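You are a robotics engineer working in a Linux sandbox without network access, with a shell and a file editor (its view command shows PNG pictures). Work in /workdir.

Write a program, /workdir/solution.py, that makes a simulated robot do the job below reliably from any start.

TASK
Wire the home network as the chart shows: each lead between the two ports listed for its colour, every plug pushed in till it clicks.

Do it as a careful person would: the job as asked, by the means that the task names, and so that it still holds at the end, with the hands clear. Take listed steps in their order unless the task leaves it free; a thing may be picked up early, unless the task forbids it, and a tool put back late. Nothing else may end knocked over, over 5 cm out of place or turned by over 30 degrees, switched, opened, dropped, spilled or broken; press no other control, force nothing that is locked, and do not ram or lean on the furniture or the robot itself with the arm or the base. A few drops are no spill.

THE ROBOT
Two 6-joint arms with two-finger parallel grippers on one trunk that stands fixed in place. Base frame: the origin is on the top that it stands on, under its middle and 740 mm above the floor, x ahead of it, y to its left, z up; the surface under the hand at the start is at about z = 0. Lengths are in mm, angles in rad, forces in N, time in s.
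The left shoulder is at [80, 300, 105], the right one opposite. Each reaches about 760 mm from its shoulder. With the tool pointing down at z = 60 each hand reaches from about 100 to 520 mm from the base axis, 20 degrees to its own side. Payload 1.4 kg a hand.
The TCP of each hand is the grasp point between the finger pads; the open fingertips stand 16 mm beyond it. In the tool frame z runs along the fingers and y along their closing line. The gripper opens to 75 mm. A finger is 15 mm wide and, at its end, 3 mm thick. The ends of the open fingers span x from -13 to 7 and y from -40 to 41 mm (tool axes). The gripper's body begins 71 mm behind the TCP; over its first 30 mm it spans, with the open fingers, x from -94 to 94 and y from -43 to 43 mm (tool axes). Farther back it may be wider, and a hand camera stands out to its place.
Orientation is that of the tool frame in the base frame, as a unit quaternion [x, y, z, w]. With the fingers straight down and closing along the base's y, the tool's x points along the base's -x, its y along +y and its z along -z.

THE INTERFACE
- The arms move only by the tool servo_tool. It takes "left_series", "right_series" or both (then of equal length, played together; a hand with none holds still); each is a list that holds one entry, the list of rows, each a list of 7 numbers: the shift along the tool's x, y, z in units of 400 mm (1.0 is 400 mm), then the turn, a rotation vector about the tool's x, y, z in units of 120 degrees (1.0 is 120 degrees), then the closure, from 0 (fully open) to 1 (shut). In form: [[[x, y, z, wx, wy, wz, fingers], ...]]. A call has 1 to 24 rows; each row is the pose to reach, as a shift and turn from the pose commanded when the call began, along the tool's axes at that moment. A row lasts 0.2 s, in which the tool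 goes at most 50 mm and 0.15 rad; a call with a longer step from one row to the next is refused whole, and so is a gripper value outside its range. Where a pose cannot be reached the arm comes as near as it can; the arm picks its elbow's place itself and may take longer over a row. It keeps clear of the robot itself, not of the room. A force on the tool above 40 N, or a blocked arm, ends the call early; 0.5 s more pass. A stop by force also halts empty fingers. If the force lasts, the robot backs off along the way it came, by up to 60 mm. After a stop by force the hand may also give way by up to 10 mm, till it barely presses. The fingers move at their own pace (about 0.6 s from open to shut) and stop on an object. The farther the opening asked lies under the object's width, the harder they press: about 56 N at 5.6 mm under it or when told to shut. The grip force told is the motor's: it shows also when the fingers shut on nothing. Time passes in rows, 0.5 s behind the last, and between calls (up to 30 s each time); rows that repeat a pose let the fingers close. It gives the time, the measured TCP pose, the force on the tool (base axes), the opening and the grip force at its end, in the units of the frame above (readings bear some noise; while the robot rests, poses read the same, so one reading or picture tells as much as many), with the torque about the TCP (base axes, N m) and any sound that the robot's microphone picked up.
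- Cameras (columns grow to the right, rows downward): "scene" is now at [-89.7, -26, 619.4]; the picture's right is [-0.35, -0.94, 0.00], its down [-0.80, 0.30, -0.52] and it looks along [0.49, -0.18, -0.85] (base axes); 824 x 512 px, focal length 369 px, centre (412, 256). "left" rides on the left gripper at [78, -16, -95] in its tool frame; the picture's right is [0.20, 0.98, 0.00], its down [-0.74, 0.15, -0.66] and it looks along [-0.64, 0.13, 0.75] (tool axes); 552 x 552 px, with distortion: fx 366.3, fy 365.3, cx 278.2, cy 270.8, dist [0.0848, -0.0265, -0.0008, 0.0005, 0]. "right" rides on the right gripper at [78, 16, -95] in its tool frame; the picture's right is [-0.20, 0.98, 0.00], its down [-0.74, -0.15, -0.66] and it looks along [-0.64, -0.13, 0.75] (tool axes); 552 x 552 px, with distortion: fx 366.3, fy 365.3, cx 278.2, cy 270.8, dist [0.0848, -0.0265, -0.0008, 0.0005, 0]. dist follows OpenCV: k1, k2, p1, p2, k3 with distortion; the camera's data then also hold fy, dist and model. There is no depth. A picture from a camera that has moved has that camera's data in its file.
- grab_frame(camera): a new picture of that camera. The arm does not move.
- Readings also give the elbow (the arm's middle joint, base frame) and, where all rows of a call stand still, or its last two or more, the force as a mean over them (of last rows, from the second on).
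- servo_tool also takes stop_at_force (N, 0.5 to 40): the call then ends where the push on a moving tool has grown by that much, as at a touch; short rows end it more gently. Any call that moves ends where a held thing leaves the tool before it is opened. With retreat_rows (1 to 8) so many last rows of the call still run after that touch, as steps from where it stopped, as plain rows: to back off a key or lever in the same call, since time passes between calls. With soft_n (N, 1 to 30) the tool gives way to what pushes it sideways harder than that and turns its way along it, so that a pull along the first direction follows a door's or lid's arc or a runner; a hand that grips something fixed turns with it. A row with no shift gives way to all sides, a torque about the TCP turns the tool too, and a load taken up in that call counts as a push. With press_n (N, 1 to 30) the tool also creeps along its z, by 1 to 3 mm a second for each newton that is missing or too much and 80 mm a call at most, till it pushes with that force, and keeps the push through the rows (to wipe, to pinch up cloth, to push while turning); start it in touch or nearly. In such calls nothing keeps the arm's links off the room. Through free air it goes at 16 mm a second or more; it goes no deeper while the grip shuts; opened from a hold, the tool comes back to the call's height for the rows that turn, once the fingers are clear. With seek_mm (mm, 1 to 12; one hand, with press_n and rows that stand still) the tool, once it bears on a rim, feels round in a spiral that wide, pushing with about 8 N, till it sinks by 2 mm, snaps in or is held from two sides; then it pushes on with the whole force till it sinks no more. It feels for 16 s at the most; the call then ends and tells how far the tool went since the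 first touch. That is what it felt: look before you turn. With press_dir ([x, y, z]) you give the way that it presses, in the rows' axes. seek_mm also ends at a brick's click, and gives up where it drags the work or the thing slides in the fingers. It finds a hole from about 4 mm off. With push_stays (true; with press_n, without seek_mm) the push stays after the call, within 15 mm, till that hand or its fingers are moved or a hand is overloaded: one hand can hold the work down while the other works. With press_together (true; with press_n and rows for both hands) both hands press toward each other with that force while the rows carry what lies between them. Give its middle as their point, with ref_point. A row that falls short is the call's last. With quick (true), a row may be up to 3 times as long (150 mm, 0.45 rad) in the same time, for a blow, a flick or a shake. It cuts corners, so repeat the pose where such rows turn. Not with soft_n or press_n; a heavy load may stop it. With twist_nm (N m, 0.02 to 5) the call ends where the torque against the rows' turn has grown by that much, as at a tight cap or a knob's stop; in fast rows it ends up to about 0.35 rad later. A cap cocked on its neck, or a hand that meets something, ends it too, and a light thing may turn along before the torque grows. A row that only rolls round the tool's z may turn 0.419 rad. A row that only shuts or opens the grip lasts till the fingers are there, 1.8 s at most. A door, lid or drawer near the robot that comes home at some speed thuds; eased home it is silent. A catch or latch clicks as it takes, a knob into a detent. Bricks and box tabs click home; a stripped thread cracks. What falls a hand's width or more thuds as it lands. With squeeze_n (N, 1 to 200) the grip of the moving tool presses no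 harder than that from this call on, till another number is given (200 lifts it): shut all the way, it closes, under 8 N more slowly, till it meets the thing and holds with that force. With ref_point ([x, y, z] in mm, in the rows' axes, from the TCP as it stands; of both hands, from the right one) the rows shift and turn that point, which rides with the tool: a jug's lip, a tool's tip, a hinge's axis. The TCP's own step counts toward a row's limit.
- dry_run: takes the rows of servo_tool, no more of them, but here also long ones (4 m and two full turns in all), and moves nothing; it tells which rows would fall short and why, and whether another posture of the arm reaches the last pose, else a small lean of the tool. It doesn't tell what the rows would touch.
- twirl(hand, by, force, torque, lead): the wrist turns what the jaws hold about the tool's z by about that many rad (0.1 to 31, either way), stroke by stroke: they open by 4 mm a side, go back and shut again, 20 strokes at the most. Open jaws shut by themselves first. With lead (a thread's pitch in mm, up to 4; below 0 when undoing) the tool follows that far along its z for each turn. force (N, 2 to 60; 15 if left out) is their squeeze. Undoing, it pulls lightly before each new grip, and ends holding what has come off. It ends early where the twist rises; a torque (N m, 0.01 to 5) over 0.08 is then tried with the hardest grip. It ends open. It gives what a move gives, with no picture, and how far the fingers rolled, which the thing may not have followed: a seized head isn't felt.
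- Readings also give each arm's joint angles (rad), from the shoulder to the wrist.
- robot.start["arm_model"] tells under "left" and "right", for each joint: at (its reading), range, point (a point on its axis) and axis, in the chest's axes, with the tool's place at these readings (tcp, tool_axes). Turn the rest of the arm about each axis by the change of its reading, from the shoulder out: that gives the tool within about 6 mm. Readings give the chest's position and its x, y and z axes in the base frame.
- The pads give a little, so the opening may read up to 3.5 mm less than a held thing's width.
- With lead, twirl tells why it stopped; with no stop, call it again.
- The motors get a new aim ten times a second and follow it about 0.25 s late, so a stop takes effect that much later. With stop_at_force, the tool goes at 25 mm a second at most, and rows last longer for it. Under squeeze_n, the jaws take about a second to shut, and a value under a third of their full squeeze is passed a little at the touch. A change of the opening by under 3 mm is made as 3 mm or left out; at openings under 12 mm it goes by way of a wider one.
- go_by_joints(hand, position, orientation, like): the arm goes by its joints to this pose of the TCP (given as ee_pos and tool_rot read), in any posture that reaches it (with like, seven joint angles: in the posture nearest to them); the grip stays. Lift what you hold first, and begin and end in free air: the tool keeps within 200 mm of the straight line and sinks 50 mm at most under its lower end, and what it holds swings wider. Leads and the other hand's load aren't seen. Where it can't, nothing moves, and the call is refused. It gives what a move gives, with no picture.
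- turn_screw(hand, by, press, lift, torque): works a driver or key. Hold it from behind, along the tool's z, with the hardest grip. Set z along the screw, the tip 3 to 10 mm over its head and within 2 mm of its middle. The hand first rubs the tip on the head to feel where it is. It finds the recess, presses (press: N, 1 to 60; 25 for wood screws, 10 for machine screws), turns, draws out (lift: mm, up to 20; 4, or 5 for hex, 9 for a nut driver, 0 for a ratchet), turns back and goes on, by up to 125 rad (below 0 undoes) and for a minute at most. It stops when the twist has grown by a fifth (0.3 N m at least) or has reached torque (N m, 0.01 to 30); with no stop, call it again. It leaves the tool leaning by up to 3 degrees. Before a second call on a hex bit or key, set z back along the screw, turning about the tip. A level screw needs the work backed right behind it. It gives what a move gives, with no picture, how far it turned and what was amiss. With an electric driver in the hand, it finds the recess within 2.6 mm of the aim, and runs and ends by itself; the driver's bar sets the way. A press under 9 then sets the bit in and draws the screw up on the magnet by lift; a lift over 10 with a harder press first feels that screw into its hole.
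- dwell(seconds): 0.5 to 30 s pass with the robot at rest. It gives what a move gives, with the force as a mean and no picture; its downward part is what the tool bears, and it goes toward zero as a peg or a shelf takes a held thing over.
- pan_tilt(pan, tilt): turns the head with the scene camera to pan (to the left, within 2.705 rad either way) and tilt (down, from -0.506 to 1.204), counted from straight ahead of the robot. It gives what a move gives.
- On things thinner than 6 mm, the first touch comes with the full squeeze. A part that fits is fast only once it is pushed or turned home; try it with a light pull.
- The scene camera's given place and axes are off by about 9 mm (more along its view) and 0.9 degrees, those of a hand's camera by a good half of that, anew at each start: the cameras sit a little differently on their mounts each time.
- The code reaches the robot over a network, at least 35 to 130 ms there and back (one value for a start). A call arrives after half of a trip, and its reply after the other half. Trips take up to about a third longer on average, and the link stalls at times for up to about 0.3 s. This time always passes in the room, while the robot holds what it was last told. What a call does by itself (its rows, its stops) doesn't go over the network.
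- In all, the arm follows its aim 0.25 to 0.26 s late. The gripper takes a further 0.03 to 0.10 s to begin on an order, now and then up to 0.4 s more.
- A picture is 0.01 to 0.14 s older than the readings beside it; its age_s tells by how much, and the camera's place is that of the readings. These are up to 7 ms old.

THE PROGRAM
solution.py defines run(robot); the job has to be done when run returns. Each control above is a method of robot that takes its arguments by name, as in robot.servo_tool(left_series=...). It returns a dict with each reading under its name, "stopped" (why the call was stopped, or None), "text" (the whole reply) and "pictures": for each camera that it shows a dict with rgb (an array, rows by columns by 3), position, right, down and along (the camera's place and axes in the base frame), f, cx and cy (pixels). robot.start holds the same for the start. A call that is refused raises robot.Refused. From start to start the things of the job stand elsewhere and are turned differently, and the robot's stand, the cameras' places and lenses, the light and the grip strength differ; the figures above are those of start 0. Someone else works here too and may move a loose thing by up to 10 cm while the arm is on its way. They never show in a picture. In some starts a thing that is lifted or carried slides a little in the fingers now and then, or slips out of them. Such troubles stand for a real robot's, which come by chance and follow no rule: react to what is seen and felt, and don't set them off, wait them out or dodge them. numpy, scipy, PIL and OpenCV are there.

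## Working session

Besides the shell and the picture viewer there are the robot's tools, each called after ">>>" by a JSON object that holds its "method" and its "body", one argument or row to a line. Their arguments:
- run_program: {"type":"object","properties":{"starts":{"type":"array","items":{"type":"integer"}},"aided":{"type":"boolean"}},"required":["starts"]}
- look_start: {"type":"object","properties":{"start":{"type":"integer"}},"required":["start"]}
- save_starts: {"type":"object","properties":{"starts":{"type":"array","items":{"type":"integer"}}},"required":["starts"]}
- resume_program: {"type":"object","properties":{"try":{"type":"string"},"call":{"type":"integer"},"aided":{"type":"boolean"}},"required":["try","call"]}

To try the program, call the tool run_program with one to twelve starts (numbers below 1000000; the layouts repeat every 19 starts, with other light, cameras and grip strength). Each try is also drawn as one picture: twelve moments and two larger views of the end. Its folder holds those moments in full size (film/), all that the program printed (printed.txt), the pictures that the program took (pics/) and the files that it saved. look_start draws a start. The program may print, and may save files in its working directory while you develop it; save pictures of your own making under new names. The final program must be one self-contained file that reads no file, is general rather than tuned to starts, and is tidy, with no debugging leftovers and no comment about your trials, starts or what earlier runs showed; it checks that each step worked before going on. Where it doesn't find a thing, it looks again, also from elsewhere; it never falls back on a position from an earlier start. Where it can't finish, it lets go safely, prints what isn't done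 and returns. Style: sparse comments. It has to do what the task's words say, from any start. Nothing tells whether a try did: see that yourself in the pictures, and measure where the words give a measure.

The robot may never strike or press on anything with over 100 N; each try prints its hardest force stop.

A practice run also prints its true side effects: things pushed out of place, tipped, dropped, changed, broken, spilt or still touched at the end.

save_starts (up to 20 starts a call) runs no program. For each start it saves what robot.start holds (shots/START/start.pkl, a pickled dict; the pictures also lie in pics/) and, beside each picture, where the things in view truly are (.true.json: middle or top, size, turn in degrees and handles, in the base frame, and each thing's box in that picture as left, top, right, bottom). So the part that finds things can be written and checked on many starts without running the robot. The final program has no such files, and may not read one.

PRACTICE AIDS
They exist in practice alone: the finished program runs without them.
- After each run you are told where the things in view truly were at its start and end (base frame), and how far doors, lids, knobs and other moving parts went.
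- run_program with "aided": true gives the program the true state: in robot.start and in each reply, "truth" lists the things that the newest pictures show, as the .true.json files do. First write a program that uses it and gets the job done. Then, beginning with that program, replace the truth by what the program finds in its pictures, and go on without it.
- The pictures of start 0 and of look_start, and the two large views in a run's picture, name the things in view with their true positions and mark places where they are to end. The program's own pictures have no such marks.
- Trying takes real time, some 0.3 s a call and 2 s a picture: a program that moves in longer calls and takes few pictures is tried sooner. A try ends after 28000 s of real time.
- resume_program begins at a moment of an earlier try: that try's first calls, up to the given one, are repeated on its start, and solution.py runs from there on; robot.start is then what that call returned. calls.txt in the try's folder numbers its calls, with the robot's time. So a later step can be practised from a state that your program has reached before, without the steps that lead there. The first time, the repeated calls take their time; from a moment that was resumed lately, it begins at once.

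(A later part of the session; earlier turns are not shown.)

```bash
cd /workdir; cat src/g_hand.py
```

```text
# ---------------------------------------------------------------- what a hand does with a plug

TILT = 30 * DEG
CRUISE = 78.0
ASKANCE = 55 * DEG
# Holds, each the fingers' tilt and the hand's turn against the plug. The firm ones can push it home.
FIRM = [(TILT, a * DEG) for a in (0, 22, -22)]
LIGHT = [(8 * DEG, a * DEG) for a in (0, 25, -25, 180)]
# Places for the pads, each how far ahead of the body's rear, whether above the cords, and how poor a choice it is.
AT_REAR = [(d, False, 0.1 * abs(d)) for d in (0, -2, 2, 4, 6)]
ANYWHERE = (AT_REAR + [(d, False, 1.0) for d in (9, 12, 15)] + [(d, True, 2.8 + 0.03 * d) for d in (0, 4, 8, 12)]
            + [(d, False, 1.7 - 0.05 * d) for d in range(-26, -57, -5)])
UPRIGHT, ON_SIDE, INVERTED = range(3)


class Cramped(Mishap):
    """The plug cannot be taken as it lies."""


class Fumbled(Mishap):
    """The fingers did not get hold of the plug."""


class Unseated(Mishap):
    """The plug did not go home."""


def raised(T, z):
    return shift(0, 0, max(z - T[2, 3], 0)) @ T


def level(plug):
    return shift(*plug[:3, 3]) @ turn(heading(plug))


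def lying(colour, x, y, yaw=0.0):
    return shift(x, y, shape_of(colour).rest) @ turn(yaw)


def grasp_pose(colour, plug, hold=FIRM[0], along=0.0, aside=0.0):
    """The tool with its pads so far ahead of the rear of the plug's body, and down to its underside."""
    shape = shape_of(colour)
    pads = shift(*carry(plug, (shape.back + 7.5 + along, 0, 0))) @ turn(heading(plug) + hold[1])
    tilt = hold[0] + np.clip(plug[2, 0], -0.35, 0.07)
    return pads @ hand_pose((-5, aside, -shape.rest), 0, tilt) @ shift(-5, 0, -16)


class Surroundings:
    """What lies round a plug, on a half-millimetre grid.

    The cords of plugged leads are off the table near the row. Dark tells whether the black lead may be near.
    """

    def __init__(self, view, colour, plug, plugged, dark):
        self.shape = shape = shape_of(colour)
        self.plug, self.ports = level(plug), np.array([PORTS[port] for port in plugged])
        xs, ys = np.arange(-100, 20, 0.5), np.arange(-40, 40.1, 0.5)
        x, y = np.meshgrid(xs, ys, indexing="ij")
        points = grid_on(level(plug), xs, ys, 3 - shape.rest)
        half = np.where(x > shape.back, shape.body[1] / 2, np.where(x > -shape.length, 4.2, CORD / 2))
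        foreign = [other for other in HUES if other != colour]
        self.covered = clutter(view, grid_on(plug, xs[80:200], ys[76:85], 4), foreign).sum() > 40

        hidden = view.hidden.copy()
        for box in (shape.nose_box, shape.body_box):
            view.hide(carry(inv(view.T) @ plug, corners(box + [[-0.5], [0.5]])))
        same, bright, white, black = (clutter(view, points, colours) for colours in ([colour], HUES, ["white"], ["black"]))
        rise = ramp(points[..., :1], -140, -50) * (0, 0, 24)
        hung = {other for port, other in plugged.items() if abs(PORTS[port] - plug[1, 3]) < 80} - {colour, "black"}
        hanging = np.any([clutter(view, points + k * rise, [other]) for k in (0.5, 0.75, 1) for other in hung]
                         + [points[..., 0] > -3], 0) & (rise[..., 2] > 4)
        view.hidden = hidden

        def thick(mask, radius):
            return cv2.morphologyEx(np.uint8(mask), cv2.MORPH_OPEN, disc(radius)) > 0

        own = (np.abs(y) < half) & (x < 0)
        # What is dark right beside a lead is its shadow.
        black &= dark & (cv2.dilate(np.uint8(bright | white | own), disc(11)) == 0)
        self.own = own | thick(same & bright & (np.abs(y) < half + 2 + 6 * ramp(-x, 40, 70)), 1)
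        near = cv2.dilate(np.uint8(self.own), disc(2)) > 0
        self.high = (thick(bright & ~near | black, 8) | thick(white | hanging, 2)) & ~near
        self.low = thick(bright | black, 2) & ~near | self.high

    def strikes(self, pads, hold):
        """Whether the upper part of the fingers would meet the row or a plug in it."""
        ahead = np.linspace(-25, 15, 9) if hold in FIRM else np.linspace(-10, 34, 9)
        x, y, _ = grid_on(self.plug @ pads, ahead, np.linspace(-19, 19, 9), 0).reshape(-1, 3).T
        return x.max() > -1 or (np.abs(y[x > -50, None] - self.ports) < 7).any()

    def fingers(self, hold, places):
        """The best of these places, then the fingers' offset to the left, their opening and the room that they have."""
        span, across = np.meshgrid(np.arange(-11, 5.5) if hold in FIRM else np.arange(-7, 7.5), np.arange(-28, 28.1, 0.5))
        offsets, options = across[:, 0], []
        for along, above, cost in places:
            pads = shift(self.shape.back + 7.5 + along) @ turn(hold[1])
            others = self.high if above else self.low
            room = 0.5 * cv2.distanceTransform(np.uint8(~(self.own | others)), cv2.DIST_L2, 3)
            spots = 2 * (carry(pads, np.dstack([span, across, 0 * span]))[..., 1::-1] + (40, 100))
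            # The jaws must not sweep anything else in.
            met = offsets[sample(np.float32(others), spots).max(1) > 0.5]
            beyond = (offsets >= met[met >= 0].min(initial=99)) | (offsets <= met[met <= 0].max(initial=-99))
            free = np.minimum(sample(room, spots).min(1) - 1.7, np.where(beyond, -2, 5.5))
            merit = free - 0.12 * np.abs(np.abs(offsets) - (9 if along > -10 else 5))
            left, right = (np.where(side * offsets > 0, merit, -np.inf).argmax() for side in (1, -1))
            least = min(free[left], free[right])
            if not self.strikes(pads, hold) and (along > -10 or least > 0.3):
                options.append((min(merit[left], merit[right]) - cost - 4 * (least < 0.3), along, above,
                                (offsets[left] + offsets[right]) / 2, offsets[left] - offsets[right] - 3.2, least))
        if not options:
            raise Cramped("no room for the fingers")
        return max(options)[1:]


class Hand(Arm):
    gripped, covered = 0.0, False

    def go(self, *targets, **how):
        """A move through free air."""
        self.move(*targets, **how)
        self.adrift |= np.abs((self.aim - self.q) / LAG).max() > 5
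        self.check()

    def check(self):
        stopped, self.stopped = self.stopped, False
        if self.held is not None and self.width < max(self.gripped - 1.5, 0.7):
            self.gripped = self.width
            if self.width < 0.7:
                self.held = None
            raise Mishap("the plug slipped")
        if stopped:
            raise Mishap("the arm was stopped")

    def travel(self, target, height=CRUISE, **how):
        self.go(raised(self.tool(), height), raised(target, height), target, **how)

    def within_reach(self, x, y, z, yaw=0.0, tilt=14 * DEG):
        """The nearest pose to this one that the arm can take."""
        x = min(x, -45)
        for dx, dy in sorted(np.mgrid[-80:81:20, -100:101:20].reshape(2, -1).T.tolist(), key=np.linalg.norm):
            tool = hand_pose((x + dx, y + dy, z), yaw, tilt)
            if x + dx <= -45 and self.reaches(tool):
                return tool
        raise Mishap("out of reach")

    def takes(self, colour, plug, hold=FIRM[0], along=0.0):
        grasp = grasp_pose(colour, plug, hold, along)
        return self.reaches(grasp) and self.reaches(shift(0, 0, 55) @ grasp)

    def withdraw(self):
        """Goes to its own side, out of the other hand's way."""
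        home = hand_pose((*carry(self.base, (300, 345 if self.side == "left" else -345, 0))[:2], 150), 0, 12 * DEG)
        if np.linalg.norm((self.tool() - home)[:3, 3]) > 30:
            try:
                self.go(raised(self.tool(), CRUISE), home, pace=40, rest=0)
            except Mishap:
                self.play([self.joints(T, self.chain.at)[0] for T in (raised(self.tool(), 150), home)])
                self.check()

    def calibrate(self, poses):
        """Finds the camera's place on the hand and the arm's errors. Gives the pictures and how well they match the row."""
        shots = []
        for x, y, z, yaw, tilt in poses:
            self.go(self.within_reach(x, y, z, yaw * DEG, tilt * DEG), pace=40, rest=4)
            shots.append((self.picture(), self.q))
        brightest = View(self.robot.start["pictures"][self.side])
        brightest.rgb = np.max([brightest.rgb] + [view.rgb for view, _ in shots], 0)
        self.mount = fit_mount(brightest, self.width, self.told_mount)[0]
        for view, _ in shots:
            hide_fingers(view, self.mount, self.width)
        # The ports repeat, so the picture that matches best goes first, and the others are sought close to that.
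        finds = [find_row_near(view, self.tool(q) @ self.mount, 42) for view, q in shots]
        order = np.argsort([-agreement for _, agreement in finds])
        for k in order:
            view, self.q = shots[k]
            found = max(finds[k], find_row_near(view, self.tool() @ self.mount, 12), key=lambda find: find[1])
            view.placed = self.sight(view, True, found[0])
            balance(view)
        self.q = shots[-1][1]
        return [view for view, _ in shots], np.mean([row_agreement(view, view.T) for view, _ in shots])

    def close_look(self, learn=True, both=False):
        view = self.look(learn)
        hide_fingers(view, self.mount, self.width, both)
        view.tool = view.T @ inv(self.mount)
        return view

    def hover(self, colour, plug, hold, roughly=False):
        """Looks at a plug from just above it. Gives the picture and the plug's pose."""
        self.travel(shift(0, 0, 32) @ grasp_pose(colour, plug, hold), settle=True)
        view = self.close_look(both=True)
        fitted, good = fit_lying(view, colour, plug)
        if good.sum() >= max(16, 0.4 * len(good)):
            return view, fitted
        x, y, _ = middle_of(plug)
        found = find_plugs(view, colour, (x - 16, x + 16, y - 16, y + 16), True)
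        if not found:
            raise Mishap("the plug is not there")
        if not roughly:
            raise Cramped("the plug does not show well")
        return view, grounded(view, colour, found[0][1])

    def flank(self, colour, plug, side):
        """Looks at the left or right of a plug that lies on its side. Positive if its latch is there."""
        self.opening = 60
        view, plug = self.hover(colour, plug, (TILT, -side * ASKANCE))
        plug = plug @ turn(0, 0, -side * 90 * DEG)
        return latch_aside(view, fit_plug(view, colour, plug, plug, (2, 2, 2, 0.1, 0.04, 0.06), FINE, 4)[0])

    def descend(self, grasp, careful):
        """Lowers the open fingers. False if they come to rest on something."""
        if careful or abs((inv(grasp) @ self.tool())[1, 3]) > 3:
            self.go(shift(0, 0, 24) @ grasp, pace=8, settle=True)
        self.move(shift(0, 0, 20) @ grasp, grasp, pace=6)
        if self.stopped or self.tool()[2, 3] > grasp[2, 3] + 18:
            self.let_go(self.opening)
            raise Fumbled("the fingers met something")
        return self.tool()[2, 3] < grasp[2, 3] + 7

    def shut(self):
        self.grip(0, 5)
        self.gripped = self.width

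    def pick(self, colour, plug, hold, dark, places=AT_REAR):
        """Takes hold of a plug. Tells which way up it lies."""
        shape = shape_of(colour)
        self.opening = 32
        view, plug = self.hover(colour, plug, hold, places is ANYWHERE)
        around = Surroundings(view, colour, plug, self.plugged, dark)
        along, above, aside, opening, room = around.fingers(hold, places)
        if room < 0.5 and places is AT_REAR:
            raise Cramped("no room for the fingers")
        self.opening, self.covered = opening if room > -1 else opening + 3, around.covered
        plug = self.tool() @ inv(view.tool) @ plug
        for dodge in np.array([0, 1.8, -1.8]) * np.copysign(1, aside):
            grasp = shift(0, 0, 0.75 * shape.rest if above else -2) @ grasp_pose(colour, plug, hold, along, aside - dodge)
            if self.descend(grasp, room < 3.5 or dodge):
                break
        guess, on_body, latch = inv(self.tool()) @ plug, along > -10, 0.0
        if on_body:
            view = self.close_look(learn=False, both=True)
            guess, tips = view.tool @ guess, carry(view.tool, (5, 0, 16))[2]
            plug = fit_plug(view, colour, guess, guess, (2, 2, 2, 0.03, 0.02, 0.04), (6,) + FINE, 10)[0]
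            guess, latch = inv(view.tool) @ grounded(view, colour, plug, tips * (tips < 3)), latch_up(view, plug)
        self.shut()
        # A plug that is only to be moved may be caught across its corners.
        widest = shape.body[1] + (4.5 if places is ANYWHERE and room > 1 else 0.3)
        if self.stopped or not (shape.body[2] - 2.5 < self.width < widest if on_body else 1 < self.width < 7):
            self.let_go(self.width + 10)
            raise Fumbled("the grip missed")
        # The jaws centre the plug and square it to themselves.
        pivot = shift(shape.back + 7.5 + along)
        guess = guess @ pivot
        axis, across = unit(guess[:3, 0] * (1, 0, 1)), np.array([0, np.sign(guess[1, 1]), 0])
        guess = pose(np.array([axis, across, np.cross(axis, across)]).T, guess[:3, 3] * (1, 0, 1))
        self.held, self.colour = guess @ inv(pivot), colour
        if places is ANYWHERE:
            self.gripped = 0.0
            return None
        view = self.close_look(learn=False)
        latch += latch_up(view, self.refit(view)[0])
        return ON_SIDE if self.width < shape.body[1] - 2 else INVERTED if latch < 2 and shape is NETWORK else UPRIGHT

    def holding(self, plug):
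        """The tool's pose for the held plug to be here."""
        return plug @ inv(self.held)

    def bring(self, *places, pace=22):
        """Lifts the held plug, from under a cord if need be, and carries it through those of these poses that are in reach."""
        here = self.tool() @ self.held
        drawn = self.holding(shift(*(-40 * level(here)[:2, 0]), 1) @ here)
        if self.covered and self.reaches(drawn):
            self.go(drawn, raised(drawn, CRUISE), pace=12, rest=0)
        else:
            self.go(raised(self.tool(), 45), pace=12, rest=0)
        self.covered = False
        tools = [self.holding(plug) for plug in places]
        self.go(*[tool for tool in tools[:-1] if self.reaches(tool)], tools[-1], pace=pace, rest=0)

    def let_go(self, opening):
        self.held = None
        self.grip(opening)
        self.move(raised(shift(0, 0, 25) @ self.tool(), CRUISE), pace=15, rest=0)
        self.stopped = False

    def lay(self, plug):
        # The hand's body clears the table only up to a certain tilt.
        plug = plug @ turn(0, max(np.arccos(np.clip(-self.holding(plug)[2, 2], -1, 1)) - 35 * DEG, 0))
        self.go(self.holding(shift(0, 0, 14) @ plug), self.holding(plug), pace=10)
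        self.let_go(self.width + 10)

    def roll_route(self, colour, plug, side, landings):
        """Poses that turn a plug about a quarter over to that side, above the first of these places that allows it."""
        held = inv(grasp_pose(colour, plug, LIGHT[0])) @ plug
        body = corners(np.array([[-94, -43, -101], [94, 43, -71]]))
        trials = np.mgrid[:len(landings), -60:61:15, 66:85:6].reshape(3, -1).T
        for k, yaw, roll in trials[np.argsort(trials[:, 0] + np.abs(trials[:, 1] - heading(plug) / DEG) - 3 * trials[:, 2])]:
            flat = shift(*middle_of(landings[k])[:2]) @ turn(yaw * DEG) @ shift(22)
            end = flat @ turn(0, 0, -side * roll * DEG)
            low = carry(end @ inv(held), body)
            if low[:, 0].max() > (-50 if self.plugged else -20) or not TABLE[2] < carry(end @ inv(held), (0, 0, -250))[1] < TABLE[3]:
                continue
            end = shift(0, 0, max(16 - low[:, 2].min(), 30)) @ end
            route = [raised(flat @ shift(0, -40 * side), 75), raised(shift(*-20 * side * flat[:3, 1]) @ end, 100), end]
            if all(self.reaches(T @ inv(held), 0.25) for T in route[::-1]):
                return route
        return None

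    def roll(self, route):
        self.bring(*route, pace=16)
        self.go(self.holding(route[-1]))
        self.held = None
        self.grip(40, 4)
        back = self.tool() @ shift(0, 0, -25)
        self.go(back, shift(0, 0, 40) @ back, pace=10, rest=0)
        self.go(self.within_reach(*carry(route[-1], (-40, 0, 0))[:2], 120), pace=25, rest=0)

    def refit(self, view):
        """Finds the plug between the fingers anew, also where it has slid. Gives the fit and the share of edges that agree."""
        guess, eye = view.tool @ self.held, view.T[:3, 3]
        plug, _, good = fit_plug(view, self.colour, guess, guess, (0.6, 0.3, 0.6, 0.01, 0.02, 0.012), FINE)
        share = good.sum() / max(len(good), 1)
        if share < 0.55:
            slid, _, better = fit_plug(view, self.colour, guess, guess, (3, 0.3, 3, 0.01, 0.1, 0.012), (6,) + FINE, 16)
            if better.sum() > max(1.25 * good.sum(), 0.55 * len(better)):
                plug, share = slid, better.mean()
        # A small change in the plug's distance is not believed.
        farther = np.linalg.norm(middle_of(plug) - eye) - np.linalg.norm(middle_of(guess) - eye)
        self.held = inv(view.tool) @ shift(*unit(eye - middle_of(plug)) * np.clip(farther, -5, 5)) @ plug
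        return plug, share

    def offset(self, port):
        """Where the held plug's nose is seen to be, from the port's mouth."""
        return (inv(seat(port, 0)) @ self.close_look(learn=False).tool @ self.held)[:3, 3]

    def rock(self, port, force, depth, cycles=3, thrust=0.0):
        """Pushes the held plug on, rocking it from side to side. Thrust along the fingers adds to what the wrist can give."""
        tool = self.holding(seat(port, depth))
        q = self.joints(tool)[0]
        push, twisting = self.bearing(q, np.eye(6)[0]), self.bearing(q, 1100 * np.eye(6)[5])
        push *= min(force, ((0.45 - np.abs(twisting)) / np.abs(push)).min())
        T, J = self.chain.forward(q + self.error[6:12])
        push += thrust * T[:3, 2] @ J[:3] / STIFFNESS
        return self.play([q - SAG + push + way * twisting for way in (1, 1, -1, -1) * cycles + (0,)])

    def ease(self, port, depth):
        q = self.joints(self.holding(seat(port, depth)))[0]
        self.play([q - SAG + self.bearing(q, 2 * np.eye(6)[0]) + SHAKE * a for a in (1.5, -1.2, 0.9, 0)])

    def enter(self, port):
        """Sets the held plug's nose into the port."""
        self.go(self.holding(shift(0, 0, 25) @ seat(port, -18)), self.holding(seat(port, -10)), pace=15)
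        share = self.refit(self.close_look())[1]
        if share < 0.3 or abs(np.arccos(-self.holding(np.eye(4))[2, 2]) - TILT) > 15 * DEG:
            raise Mishap("the plug has shifted between the fingers")
        lean, last = np.zeros(2), np.full(2, np.inf)
        for dither in [(0, 0), (0, 0), (0, 1.5), (0, -1.5), (1.5, 0), (-1.5, 0), (0, 3), (0, -3)]:
            back, ahead = (self.holding(seat(port, depth) @ shift(0, *lean + dither)) for depth in (-8, 2.5))
            aims, q = self.path((back, 4), (ahead, 2.5))
            self.play(aims + [aims[-1] + self.bearing(q, np.array([f, 0, 0, 0, 0, 0])) for f in (0, 1.5, 3.5, 3.5)])
            self.check()
            seen = self.offset(port)
            depth, miss = seen[0], seen[1:]
            if np.linalg.norm(miss) > 12:
                break
            # A nose that comes to the same place whatever the aim is caught by the port's mouth.
            caught = np.linalg.norm(miss - last) < 0.5
            if caught or np.linalg.norm(miss - dither) < 2 or depth > 1.5 and np.linalg.norm(miss) < 3.8:
                self.rock(port, 20 if caught else 12, 4, 2, 4 * caught)
                seen = self.offset(port)
                if self.clicked or seen[0] > np.clip(depth + 1.5, 2, 4.5) and np.linalg.norm(seen[1:]) < 3.8:
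                    return
            lean, last = np.clip(lean - 0.8 * (miss - dither), -8, 8), miss
        raise Unseated("the plug missed its port")

    def press(self, port, forces):
        """Pushes the plug on till it clicks."""
        home = shape_of(self.colour).nose[0]
        for force, thrust in forces:
            if self.clicked or not self.rock(port, force, home - 2, 3, thrust):
                break
        self.ease(port, home if self.clicked else home - 4)

    def push_home(self, port, colour, tilt):
        """Takes a half-seated plug with the hand low behind it, which gives a harder push, and presses it on."""
        shape = shape_of(colour)
        plug = seat(port, shape.nose[0] - 4)
        grasp = grasp_pose(colour, plug, (tilt, 0.0), -1)
        self.held = None
        self.grip(shape.body[1] + 10)
        self.go(shift(0, 0, 16) @ grasp, pace=10, settle=True)
        self.look()
        self.go(grasp, pace=5)
        self.shut()
        self.held, self.colour = inv(self.close_look(learn=False).tool) @ plug, colour
        self.check()
        self.press(port, [(24, 3), (30, 7), (30, 11), (30, 0)])

    def finish(self, port, colour):
        for tilt in (44, 48):
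            if not self.clicked:
                self.push_home(port, colour, tilt * DEG)
        if not self.clicked:
            raise Unseated("no click")
        self.plugged[port] = colour
        self.let_go(self.width + 11)

    def plug_in(self, port):
        self.clicked = False
        self.enter(port)
        self.press(port, [(18, 4), (24, 7), (24, 11)])
        self.finish(port, self.colour)

    def can_lay(self, plug):
        return self.reaches(self.holding(plug)) and self.reaches(shift(0, 0, 55) @ self.holding(plug))

    def back_out(self):
        """Draws the held plug straight back, if it is at a port."""
        here = self.tool() @ self.held
        if here[0, 3] > -30 and here[2, 3] > 15:
            self.go(self.holding(shift(-30 - here[0, 3]) @ here), pace=6)
```

```bash
cd /workdir; cat src/h_task.py
```

```text
# ---------------------------------------------------------------- the job

LEFT, RIGHT = 0, 1
# The leads in their order, each with the end that goes first and how many of its ends are in after that step.
STEPS = [("purple", LEFT, 2), ("green", RIGHT, 2), ("pink", LEFT, 2), ("teal", LEFT, 1), ("black", RIGHT, 2),
         ("teal", LEFT, 2), ("blue", RIGHT, 2), ("orange", RIGHT, 2), ("red", LEFT, 2), ("yellow", LEFT, 2)]
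# Where a lead's plugs can wait: clear of the leads that come before it, and of those that the second end would fall on.
WAITING = {"purple": (-110, -175), "green": (-190, -90), "pink": (-150, -275), "teal": (-130, -440), "black": (-110, -365),
           "blue": (-185, 30), "orange": (-165, 110), "red": (-100, 240), "yellow": (-110, 130)}
FIRST_LOOKS = {
    "left": [(-110, 250, 90, 0, 10), (-70, 180, 70, 12, 28), (-150, 140, 110, -10, 6), (-120, 30, 90, 5, 20)],
    "right": [(-150, -400, 110, -5, 0), (-70, -330, 70, -12, 28), (-110, -260, 90, 0, 10), (-140, -140, 100, 10, 14)],
}
TABLE = (-330, 0, -520, 380)
CARRY = 85.0
SURE = 0.5


def cord_length(colour):
    return 270.0 if colour in ("red", "yellow", "black") else 350.0


def inward(colour, port):
    """Positive if the lead's other port is to the left of this one."""
    return 1 if port == CHART[colour][RIGHT] else -1


def off_bow(colour, points):
    """How far these points lie outside the bow that the lead makes once it is plugged in."""
    left, right = (PORTS[port] for port in CHART[colour])
    half = (left - right) / 2
    depth = 44 + cord_length(colour) / 2 - 0.0045 * half ** 2

    def spread(back):
        return half * (1 - ramp(back, 40, depth) ** 2) ** 0.7

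    back, aside = -points[..., :1], np.abs(points[..., 1:2] - (left + right) / 2)
    curve = depth * np.sin(np.linspace(0, np.pi / 2, 32))
    gap = np.hypot(back - curve, aside - spread(curve)).min(-1)
    return np.where((aside < spread(back))[..., 0], -gap, gap)


class Sighting:
    def __init__(self, score, plug, fresh=False):
        self.score, self.plug, self.fresh = score, plug, fresh
        self.middle = middle_of(plug)


class Job:
    def __init__(self, robot):
        self.robot, self.plugged, self.loose = robot, {}, {colour: [] for colour in CHART}
        self.first = {colour: first for colour, first, _ in STEPS}
        self.staged, self.rolled, self.landed, self.laid = set(), {}, {}, {colour: [] for colour in CHART}
        self.mishap, self.tried_port = None, None
        self.failures, self.rebuffs, self.searches = (dict.fromkeys(CHART, 0) for _ in range(3))
        robot.pan_tilt(pan=0.0, tilt=0.95)
        view = View(robot.grab_frame(camera="scene")["pictures"]["scene"])
        guesses = [turn(a * DEG) @ shift(-x, -60) @ view.told for a in (-4, -2, 0, 2, 4) for x in range(370, 551, 20)]
        self.head = find_row(view, guesses, (160, 15), 12)[0]
        rough = self.head @ inv(view.told)
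        self.base = shift(rough[0, 3] + rough[2, 3], rough[1, 3]) @ turn(angles(rough)[0])
        self.hands = [Hand(robot, side, self.base, self.plugged) for side in ("left", "right")]
        for hand in self.hands:
            for back, up in (0, 0), (-25, 25), (20, 10):
                hand.forget()
                views, agreement = hand.calibrate(np.add(FIRST_LOOKS[hand.side], (back, 0, up, 0, 0)))
                if agreement > 0.64:
                    break
            for view in views:
                self.note_plugs(view)
            hand.withdraw()

    def open_ports(self, colour):
        return [port for port in CHART[colour] if port not in self.plugged]

    def bows(self):
        return [colour for colour in CHART if not self.open_ports(colour)]

    def likely(self, colour):
        return [seen for seen in self.loose[colour] if seen.score > 0.22][:len(self.open_ports(colour))]

    def use(self, hand):
        for other in self.hands:
            if other is not hand:
                other.withdraw()
        return hand

    def hands_for(self, y):
        return self.hands if y > self.base[1, 3] else self.hands[::-1]

    def pick(self, hand, colour, plug, hold, places=AT_REAR):
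        black = [seen.middle[1] for seen in self.likely("black")] + [PORTS[port] for port in CHART["black"]]
        return self.use(hand).pick(colour, plug, hold, plug[1, 3] < max(black) + 80, places)

    def note_plugs(self, view, sought=None):
        """Brings the places of the loose plugs up to date."""
        x, y, _ = view.T[:3, 3]
        area = (max(x + 15, TABLE[0]), x + 270, max(y - 170, TABLE[2]), min(y + 170, TABLE[3])) if view.on_hand else TABLE
        for colour in CHART:
            if not self.open_ports(colour) or colour == "black" and not view.on_hand:
                continue
            found = [Sighting(score, plug, view.on_hand) for score, plug in find_plugs(view, colour, area, colour == sought)]
            for old in self.loose[colour]:
                spots = carry(old.plug, [(0, 0, 0), (-20, -8, 0), (-20, 8, 0), (-45, 0, 0)])
                same = [new for new in found if np.linalg.norm(new.middle - old.middle) < 12]
                if view.shows(view.project(spots)).all() and not same:
                    old.score *= 0.6 if not view.on_hand else 0.3 if np.hypot(*spots[0, :2] - (x, y)) < 240 else 0.9
                if not same or old.score > same[0].score and (old.fresh or not view.on_hand):
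                    found = [new for new in found if new not in same] + [old]
            self.loose[colour] = sorted((seen for seen in found if seen.score > 0.12), key=lambda seen: -seen.score)[:4]

    def overview(self):
        for hand in self.hands:
            hand.withdraw()
        self.scene = View(self.robot.grab_frame(camera="scene")["pictures"]["scene"])
        self.scene.T = self.head
        balance(self.scene)
        for port, colour in self.plugged.items():
            hide_plug(self.scene, colour, seat(port, shape_of(colour).nose[0]))
        self.note_plugs(self.scene)

    def look_at(self, x, y, z=90, yaw=0.0, sought=None):
        hand = self.use(self.hands_for(y)[0])
        hand.opening = 70
        hand.travel(hand.within_reach(x - 35 * np.cos(yaw), y - 35 * np.sin(yaw), z, yaw), pace=40, rest=3)
        view = hand.look()
        self.note_plugs(view, sought)
        return view

    def places_to_look(self, colour):
        def unsure(z):
            return [(*seen.middle[:2], z) for seen in self.loose[colour] if not (seen.fresh and seen.score > SURE)][:2]

        middles = [seen.middle[:2] for seen in self.likely(colour)]
        if middles:
            yield *np.mean(middles, 0), 90
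        yield from unsure(90)
        self.overview()
        yield from [(x - 20, y, z) for x, y, z in unsure(110)]
        near = np.mean(middles, 0)[1] if middles else PORTS[self.open_ports(colour)[0]]
        yield from sorted([(x, y, 130) for x in (-90, -220) for y in range(-440, 321, 150)],
                          key=lambda place: abs(place[1] - near))[:4 + 4 * self.searches[colour]]
        yield from unsure(80)

    def locate(self, colour):
        """The loose plugs of a lead, freshly seen, from left to right."""
        count = len(self.open_ports(colour))
        for seen in self.loose[colour]:
            seen.score, seen.fresh = min(seen.score, 0.45), False
        for k, place in enumerate(self.places_to_look(colour)):
            yaw = (0, 20, -20)[(k // 3 + self.searches[colour]) % 3] * DEG
            with suppress(Mishap):
                self.look_at(*place, yaw, colour if k or self.searches[colour] else None)
            if sum(seen.fresh and seen.score > SURE for seen in self.loose[colour]) >= count:
                break
        plugs = [seen.plug for seen in self.likely(colour) if seen.fresh]
        self.searches[colour] = 0 if plugs else self.searches[colour] + 1
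        if not plugs:
            raise Mishap("no plug in sight")
        across = np.mean([T[:3, 1] for T in plugs], 0) + (0, 0.5, 0)
        return sorted(plugs, key=lambda T: -middle_of(T) @ across)

    def expect(self, colour, *plugs):
        """Notes where the loose plugs of a lead should now be."""
        self.loose[colour] = [Sighting(0.45, plug) for plug in plugs if plug is not None]

    def crowding(self, colour, mate, ahead):
        """How much lies on each cell of the table, or will once the leads ahead are in."""
        taken = np.float32(clutter(self.scene, GRID, [c for c in HUES if c != colour]) | (GRID[..., 0] > -6))
        others = [seen.plug for other in CHART if other != colour for seen in self.likely(other)]
        for plug in others + [mate] * (mate is not None):
            along, aside, _ = np.moveaxis(carry(inv(level(plug)), GRID), -1, 0)
            taken += 2 * (np.hypot(along + 22, aside) < 16) + 0.5 * (np.abs(along + 85) < 50) * (np.abs(aside) < 4)
        for other in set(ahead) | set(self.bows()):
            gap = off_bow(other, GRID)
            taken += 5 * (gap < 8) + 0.06 * ramp(gap, 45, 8)
        return taken

    def spots(self, colour, wishes, mate, ahead=(), beside=0.0):
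        """Places to lay a plug, the best first: near a wish and clear of other leads. Beside leaves room to its left."""
        x, y, _ = np.moveaxis(GRID, -1, 0)
        taken = self.crowding(colour, None if beside else mate, ahead)
        stale = sum(30 * (np.hypot(x - T[0, 3], y - T[1, 3]) < 22) for T in self.laid[colour][-3:])
        allowed = (x >= -270) & (x <= -30) & (y >= -490) & (y <= 340) & (x % 8 == 0) & (y % 8 == 0)
        for port in set(CHART[colour]) & set(self.plugged):
            allowed &= np.hypot(x - 12, y - PORTS[port]) < cord_length(colour) + 10
        options = []
        for k, wish in enumerate(wishes):
            around = np.moveaxis(np.mgrid[-80:81:2, -80:81:2, 0:1][..., 0], 0, -1) @ wish[:3, :3]
            footprint = (np.abs(around[..., 0] + 24) < 27) & (np.abs(around[..., 1] - beside / 2) < 16 + abs(beside) / 2)
            cost = 2 * cv2.filter2D(taken, -1, np.float32(footprint)) + np.hypot(x - wish[0, 3], y - wish[1, 3]) + stale + 6 * k
            if mate is not None and not beside:
                cost += 3 * np.maximum(25 - (y - mate[1, 3]) * np.sign(wish[1, 3] - mate[1, 3]), 0)
            options += zip(cost[allowed], x[allowed], y[allowed], [heading(wish)] * allowed.sum())
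        return [lying(colour, *option[1:]) for option in sorted(options)[:500]]

    def wishes(self, colour, plug, mate, ahead):
        """Where a plug would lie best, and how far to its left its mate will follow it."""
        if len(self.open_ports(colour)) == 1:
            port = next(port for port in CHART[colour] if port in self.plugged)
            side = np.sign(heading(plug)) if 45 < abs(heading(plug)) / DEG < 135 else inward(colour, port)
            bend = lying(colour, 5 - leg_length(colour), PORTS[port] + 30 * side)
            return [bend @ turn(side * a * DEG) @ shift(leg_length(colour) - 15) for a in (85, 100, 70, 55, 115, 40)], 0.0
        side = 0.0 if mate is None else np.sign(middle_of(plug)[1] - middle_of(mate)[1])
        place = lying(colour, *WAITING[colour])
        if mate is not None and np.linalg.norm((mate - place)[:2, 3]) < 55 and not any(
                self.blocks(colour, middle_of(mate), other) for other in ahead):
            return [lying(colour, mate[0, 3], mate[1, 3] + 42 * side)], 0.0
        return [place @ shift(0, 20 * side)], -40 * side * (plug[0, 3] > place[0, 3] + 60)

    def ways(self, colour, plug, holds, y):
        """The hands and holds that can take a plug. After a failure another comes first."""
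        ways = [(hand, hold) for hold in holds for hand in self.hands_for(y) if hand.takes(colour, plug, hold)]
        plain = [way for way in ways if way[1][1] != np.pi]
        turned = self.failures[colour] % max(len(plain), 1)
        return plain[turned:] + plain[:turned] + ways[len(plain):]

    def fit_for(self, colour, target):
        """Whether a hand that reaches an open port of this lead can take a plug from here."""
        return any(hand.takes(colour, target, along=-4) and any(
            hand.reaches(grasp_pose(colour, seat(port, 15))) for port in self.open_ports(colour)) for hand in self.hands)

    def move_plug(self, colour, plug, mate, ahead=()):
        """Lays a plug in a clear place, from where it can be taken to its port."""
        self.overview()
        wishes, beside = self.wishes(colour, plug, mate, ahead)
        targets, ways = self.spots(colour, wishes, mate, ahead, beside), self.ways(colour, plug, FIRM + LIGHT, plug[1, 3])
        way = next(((hand, hold) for target in targets if ways and self.fit_for(colour, target) for hand, hold in ways
                    if hand.takes(colour, target, (hold[0], np.pi * (hold[1] == np.pi)))), None)
        if way is None:
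            raise Cramped("the plug is out of reach")
        self.pick(way[0], colour, plug, way[1], ANYWHERE)
        self.set_down(way[0], targets, mate, beside)

    def set_down(self, hand, targets, mate, beside=0.0):
        colour, here = hand.colour, hand.tool() @ hand.held
        target = next((T for T in targets if hand.can_lay(T) and self.fit_for(colour, T)),
                      lying(colour, min(here[0, 3], -70), here[1, 3], heading(here)))
        self.expect(colour, target, target @ shift(0, beside) if beside else mate)
        self.laid[colour].append(target)
        route = [raised(level(here), CARRY)]
        if beside:
            route += [raised(shift(*here[:3, 3]), CARRY + 20)] + [shift(-d, 0, 60) @ target for d in (20, 35)]
        hand.bring(*route, shift(0, 0, 55) @ target)
        hand.lay(target)

    def blocks(self, colour, middle, other):
        """Whether a plug that lies here is in the way of another lead."""
        case = (colour, len(self.open_ports(colour)), other)
        return (off_bow(other, middle) < 14 + 12 * ramp(middle[0], -50, -130)
                or case == ("yellow", 2, "red") and middle[1] > PORTS["firewall LAN"]
                or case == ("teal", 1, "black") and middle[0] > -140)

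    def in_the_way(self, colour, other):
        return [seen.plug for seen in self.likely(colour) if self.blocks(colour, seen.middle, other)]

    def clear(self, step):
        """Moves the plugs of later leads out from where this lead will lie."""
        colour = STEPS[step][0]
        later = [name for name, _, ends in STEPS[step:] if ends == 2]
        tries = dict.fromkeys(CHART, 0)
        self.overview()
        while True:
            waiting = [other for other in CHART if other != colour and tries[other] < 4 and self.in_the_way(other, colour)]
            if not waiting:
                return
            other = min(waiting, key=tries.get)
            tries[other] += 1
            with self.attempt(other):
                plugs = self.locate(other)
                blocking = [T for T in plugs if any(T is block for block in self.in_the_way(other, colour))]
                if blocking:
                    # The plug on the side that the lead is to go to, or that the noses point to, moves away from its mate.
                    leftward = WAITING[other][1] - blocking[-1][1, 3] - 20
                    leftward = leftward if abs(leftward) > 70 else heading(blocking[0])
                    plug = blocking[(tries[other] + (leftward > 0)) % len(blocking)]
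                    ahead = later[:(later + [other]).index(other)]
                    self.move_plug(other, plug, next((T for T in plugs if T is not plug), None), ahead)
                    self.locate(other)

    @contextmanager
    def attempt(self, colour):
        """Where a step fails, the hands put down what they hold."""
        self.mishap = None
        try:
            yield
        except Mishap as mishap:
            self.failures[colour] += 1
            self.rebuffs[colour] += isinstance(mishap, Unseated)
            self.mishap = mishap
            for hand in self.hands:
                if hand.held is not None:
                    self.put_down(hand)

    def put_down(self, hand):
        colour = hand.colour
        with suppress(Mishap):
            hand.back_out()
            here = hand.tool() @ hand.held
            others = [seen.plug for seen in self.loose[colour]] if len(self.open_ports(colour)) == 2 else []
            mate = others[-1] if others else None
            self.set_down(hand, self.spots(colour, self.wishes(colour, here, mate, ())[0], mate), mate)
        if hand.held is not None:
            with suppress(Mishap):
                here = hand.tool() @ hand.held
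                hand.lay(lying(colour, min(here[0, 3], -60), here[1, 3], heading(here)))
        if hand.held is not None:
            with suppress(Mishap):
                hand.let_go(hand.width + 10)

    def landing(self, colour, port, mate):
        """Where the mate comes to lie as the other plug goes to this port, and whether that is a clear place."""
        side, leg = inward(colour, port), leg_length(colour)
        bend = np.array([13 - leg, PORTS[port] + 20 * side, mate[2, 3]])
        way = middle_of(mate) - bend
        far = np.linalg.norm(way) + 22
        plug = shift(*bend) @ turn(np.arctan2(way[1], way[0])) @ shift(min(max(far, 0.65 * far + 0.35 * leg), leg + 12))
        points = carry(plug, [(-10, 0, 0), (-45, 0, 0)])
        margin = 14 + 14 * (points[:, 0] > -90)
        return plug, all((off_bow(other, points) > margin).all() for other in self.bows()) and side * way[1] > 20

    def latch_side(self, colour, plug):
        """Of a plug on its side: positive if its latch points to the left."""
        left = 0.0
        for side in (1, -1):
            hand = next((hand for hand in self.hands_for(plug[1, 3] + 150 * side)
                         if hand.takes(colour, plug, (TILT, -side * ASKANCE))), None)
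            if hand:
                left += side * self.use(hand).flank(colour, plug, side)
        return left

    def turn_over(self, colour, plug, mate, lie):
        """Rolls a plug that is not upright a quarter turn. From its back it goes over its mate, like a page."""
        toward = (-70 - plug[1, 3]) if mate is None else (inv(level(plug)) @ mate)[1, 3]
        side, wanted = np.sign(toward), level(plug)
        if lie == ON_SIDE:
            lean = 0.5 * self.rolled.get(colour, 0) + 0.05 * side
            side = np.sign(lean - (self.latch_side(colour, plug) if shape_of(colour) is NETWORK else 0))
        elif mate is not None and abs(toward) < 70:
            wanted = wanted @ shift(0, toward + 50 * side)
        self.overview()
        landings = self.spots(colour, [shift(min(-70 - wanted[0, 3], 0)) @ wanted], mate)[::4]
        for hand in self.hands_for(plug[1, 3] + 100 * side):
            hold = next((hold for hold in LIGHT[:3] if hand.takes(colour, plug, hold)), None)
            route = hold and hand.roll_route(colour, plug, side, landings)
            if route:
                self.pick(hand, colour, plug, hold)
                self.rolled[colour], self.landed[colour], self.rebuffs[colour] = side, middle_of(route[-1]), 0
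                self.expect(colour, lying(colour, *route[-1][:2, 3], heading(route[-1])), mate)
                return hand.roll(route)
        raise Cramped("no room to roll the plug")

    def plug_end(self, colour, shuffle):
        """Plugs in one end of a lead, or lays a plug so that this can be done."""
        plugs, ports = self.locate(colour), self.open_ports(colour)
        if colour in self.landed:
            landed = self.landed.pop(colour)
            self.first[colour] = int(np.argmin([np.linalg.norm(middle_of(T) - landed) for T in plugs]))
        end = self.first[colour] % len(ports)
        plug, port = plugs[min(end, len(plugs) - 1)], ports[end]
        mate, landing = next((T for T in plugs if T is not plug), None), None
        if mate is not None:
            landing, safe = self.landing(colour, port, mate)
            if not safe and colour not in self.staged:
                self.move_plug(colour, mate, plug)
                return self.staged.add(colour)
        ways = [(hand, hold) for hand, hold in self.ways(colour, plug, FIRM, (plug[1, 3] + 2 * PORTS[port]) / 3)
                if hand.reaches(grasp_pose(colour, seat(port, 15)))]
        if ways and not shuffle:
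            hand, hold = ways[0]
            with suppress(Cramped):
                lie = self.pick(hand, colour, plug, hold)
                # A USB plug shows which way up it is only by not going in.
                if lie != UPRIGHT or shape_of(colour) is USB and self.rebuffs[colour] > 2:
                    hand.let_go(hand.width + 10)
                    return self.turn_over(colour, plug, mate, lie)
                self.rolled.pop(colour, None)
                self.expect(colour, landing)
                route = [raised(level(plug), CARRY)]
                if mate is not None and abs(mate[1, 3] - plug[1, 3]) < 100:
                    route.append(shift(min(plug[0, 3], -30), plug[1, 3] + np.clip(PORTS[port] - plug[1, 3], -120, 120), CARRY))
                hand.bring(*route, shift(-30, PORTS[port], 72))
                self.tried_port = port
                return hand.plug_in(port)
        self.move_plug(colour, plug, mate)

    def inspect(self, ports):
        """Looks at these ports. Notes which are empty, and pushes home a plug that is only part way in."""
        view = None
        for port in sorted(ports, key=PORTS.get):
            colour = next(colour for colour in CHART if port in CHART[colour])
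            with self.attempt(colour):
                if view is None or abs(view.T[1, 3] - PORTS[port]) > 50:
                    view = self.look_at(0, PORTS[port] + 25, 85)
                    view.hidden = view.behind_hand
                if not view.placed:
                    continue
                short = shortfall(view, colour, port)
                if short is None:
                    self.plugged.pop(port, None)
                elif short > 3.5 or port not in self.plugged:
                    self.plugged.pop(port, None)
                    self.mend(port, colour)

    def mend(self, port, colour):
        grasp = grasp_pose(colour, seat(port, 8), (44 * DEG, 0.0))
        hand = self.use(max(self.hands_for(PORTS[port]), key=lambda hand: hand.reaches(grasp)))
        hand.opening, hand.clicked = 25, False
        hand.travel(shift(0, 0, 30) @ grasp)
        hand.finish(port, colour)

    def wire(self, colour, ends):
        self.mishap = None
        for _ in range(14):
            if 2 - len(self.open_ports(colour)) >= ends or self.searches[colour] > 2:
                break
            shuffle, self.tried_port = isinstance(self.mishap, Fumbled), None
            with self.attempt(colour):
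                self.plug_end(colour, shuffle)
            if self.mishap and self.failures[colour] % 5 == 0:
                self.first[colour] = 1 - self.first[colour]
                self.rolled.pop(colour, None)
            if self.mishap and self.tried_port:
                self.inspect([self.tried_port])
        self.searches[colour] = 0

    def run(self):
        with self.attempt("black"):
            self.locate("black")
        for _ in range(3):
            for step, (colour, _, ends) in enumerate(STEPS):
                if ends == 2 and self.open_ports(colour):
                    with self.attempt(colour):
                        self.clear(step)
                self.wire(colour, ends)
            self.inspect(list(self.plugged))
            if len(self.bows()) == len(CHART):
                break
        for hand in self.hands:
            with suppress(Mishap):
                hand.withdraw()
        for colour in CHART:
            for port in self.open_ports(colour):
                print(f"Not done: the {colour} lead is not in {port}.")


def run(robot):
    Job(robot).run()
```

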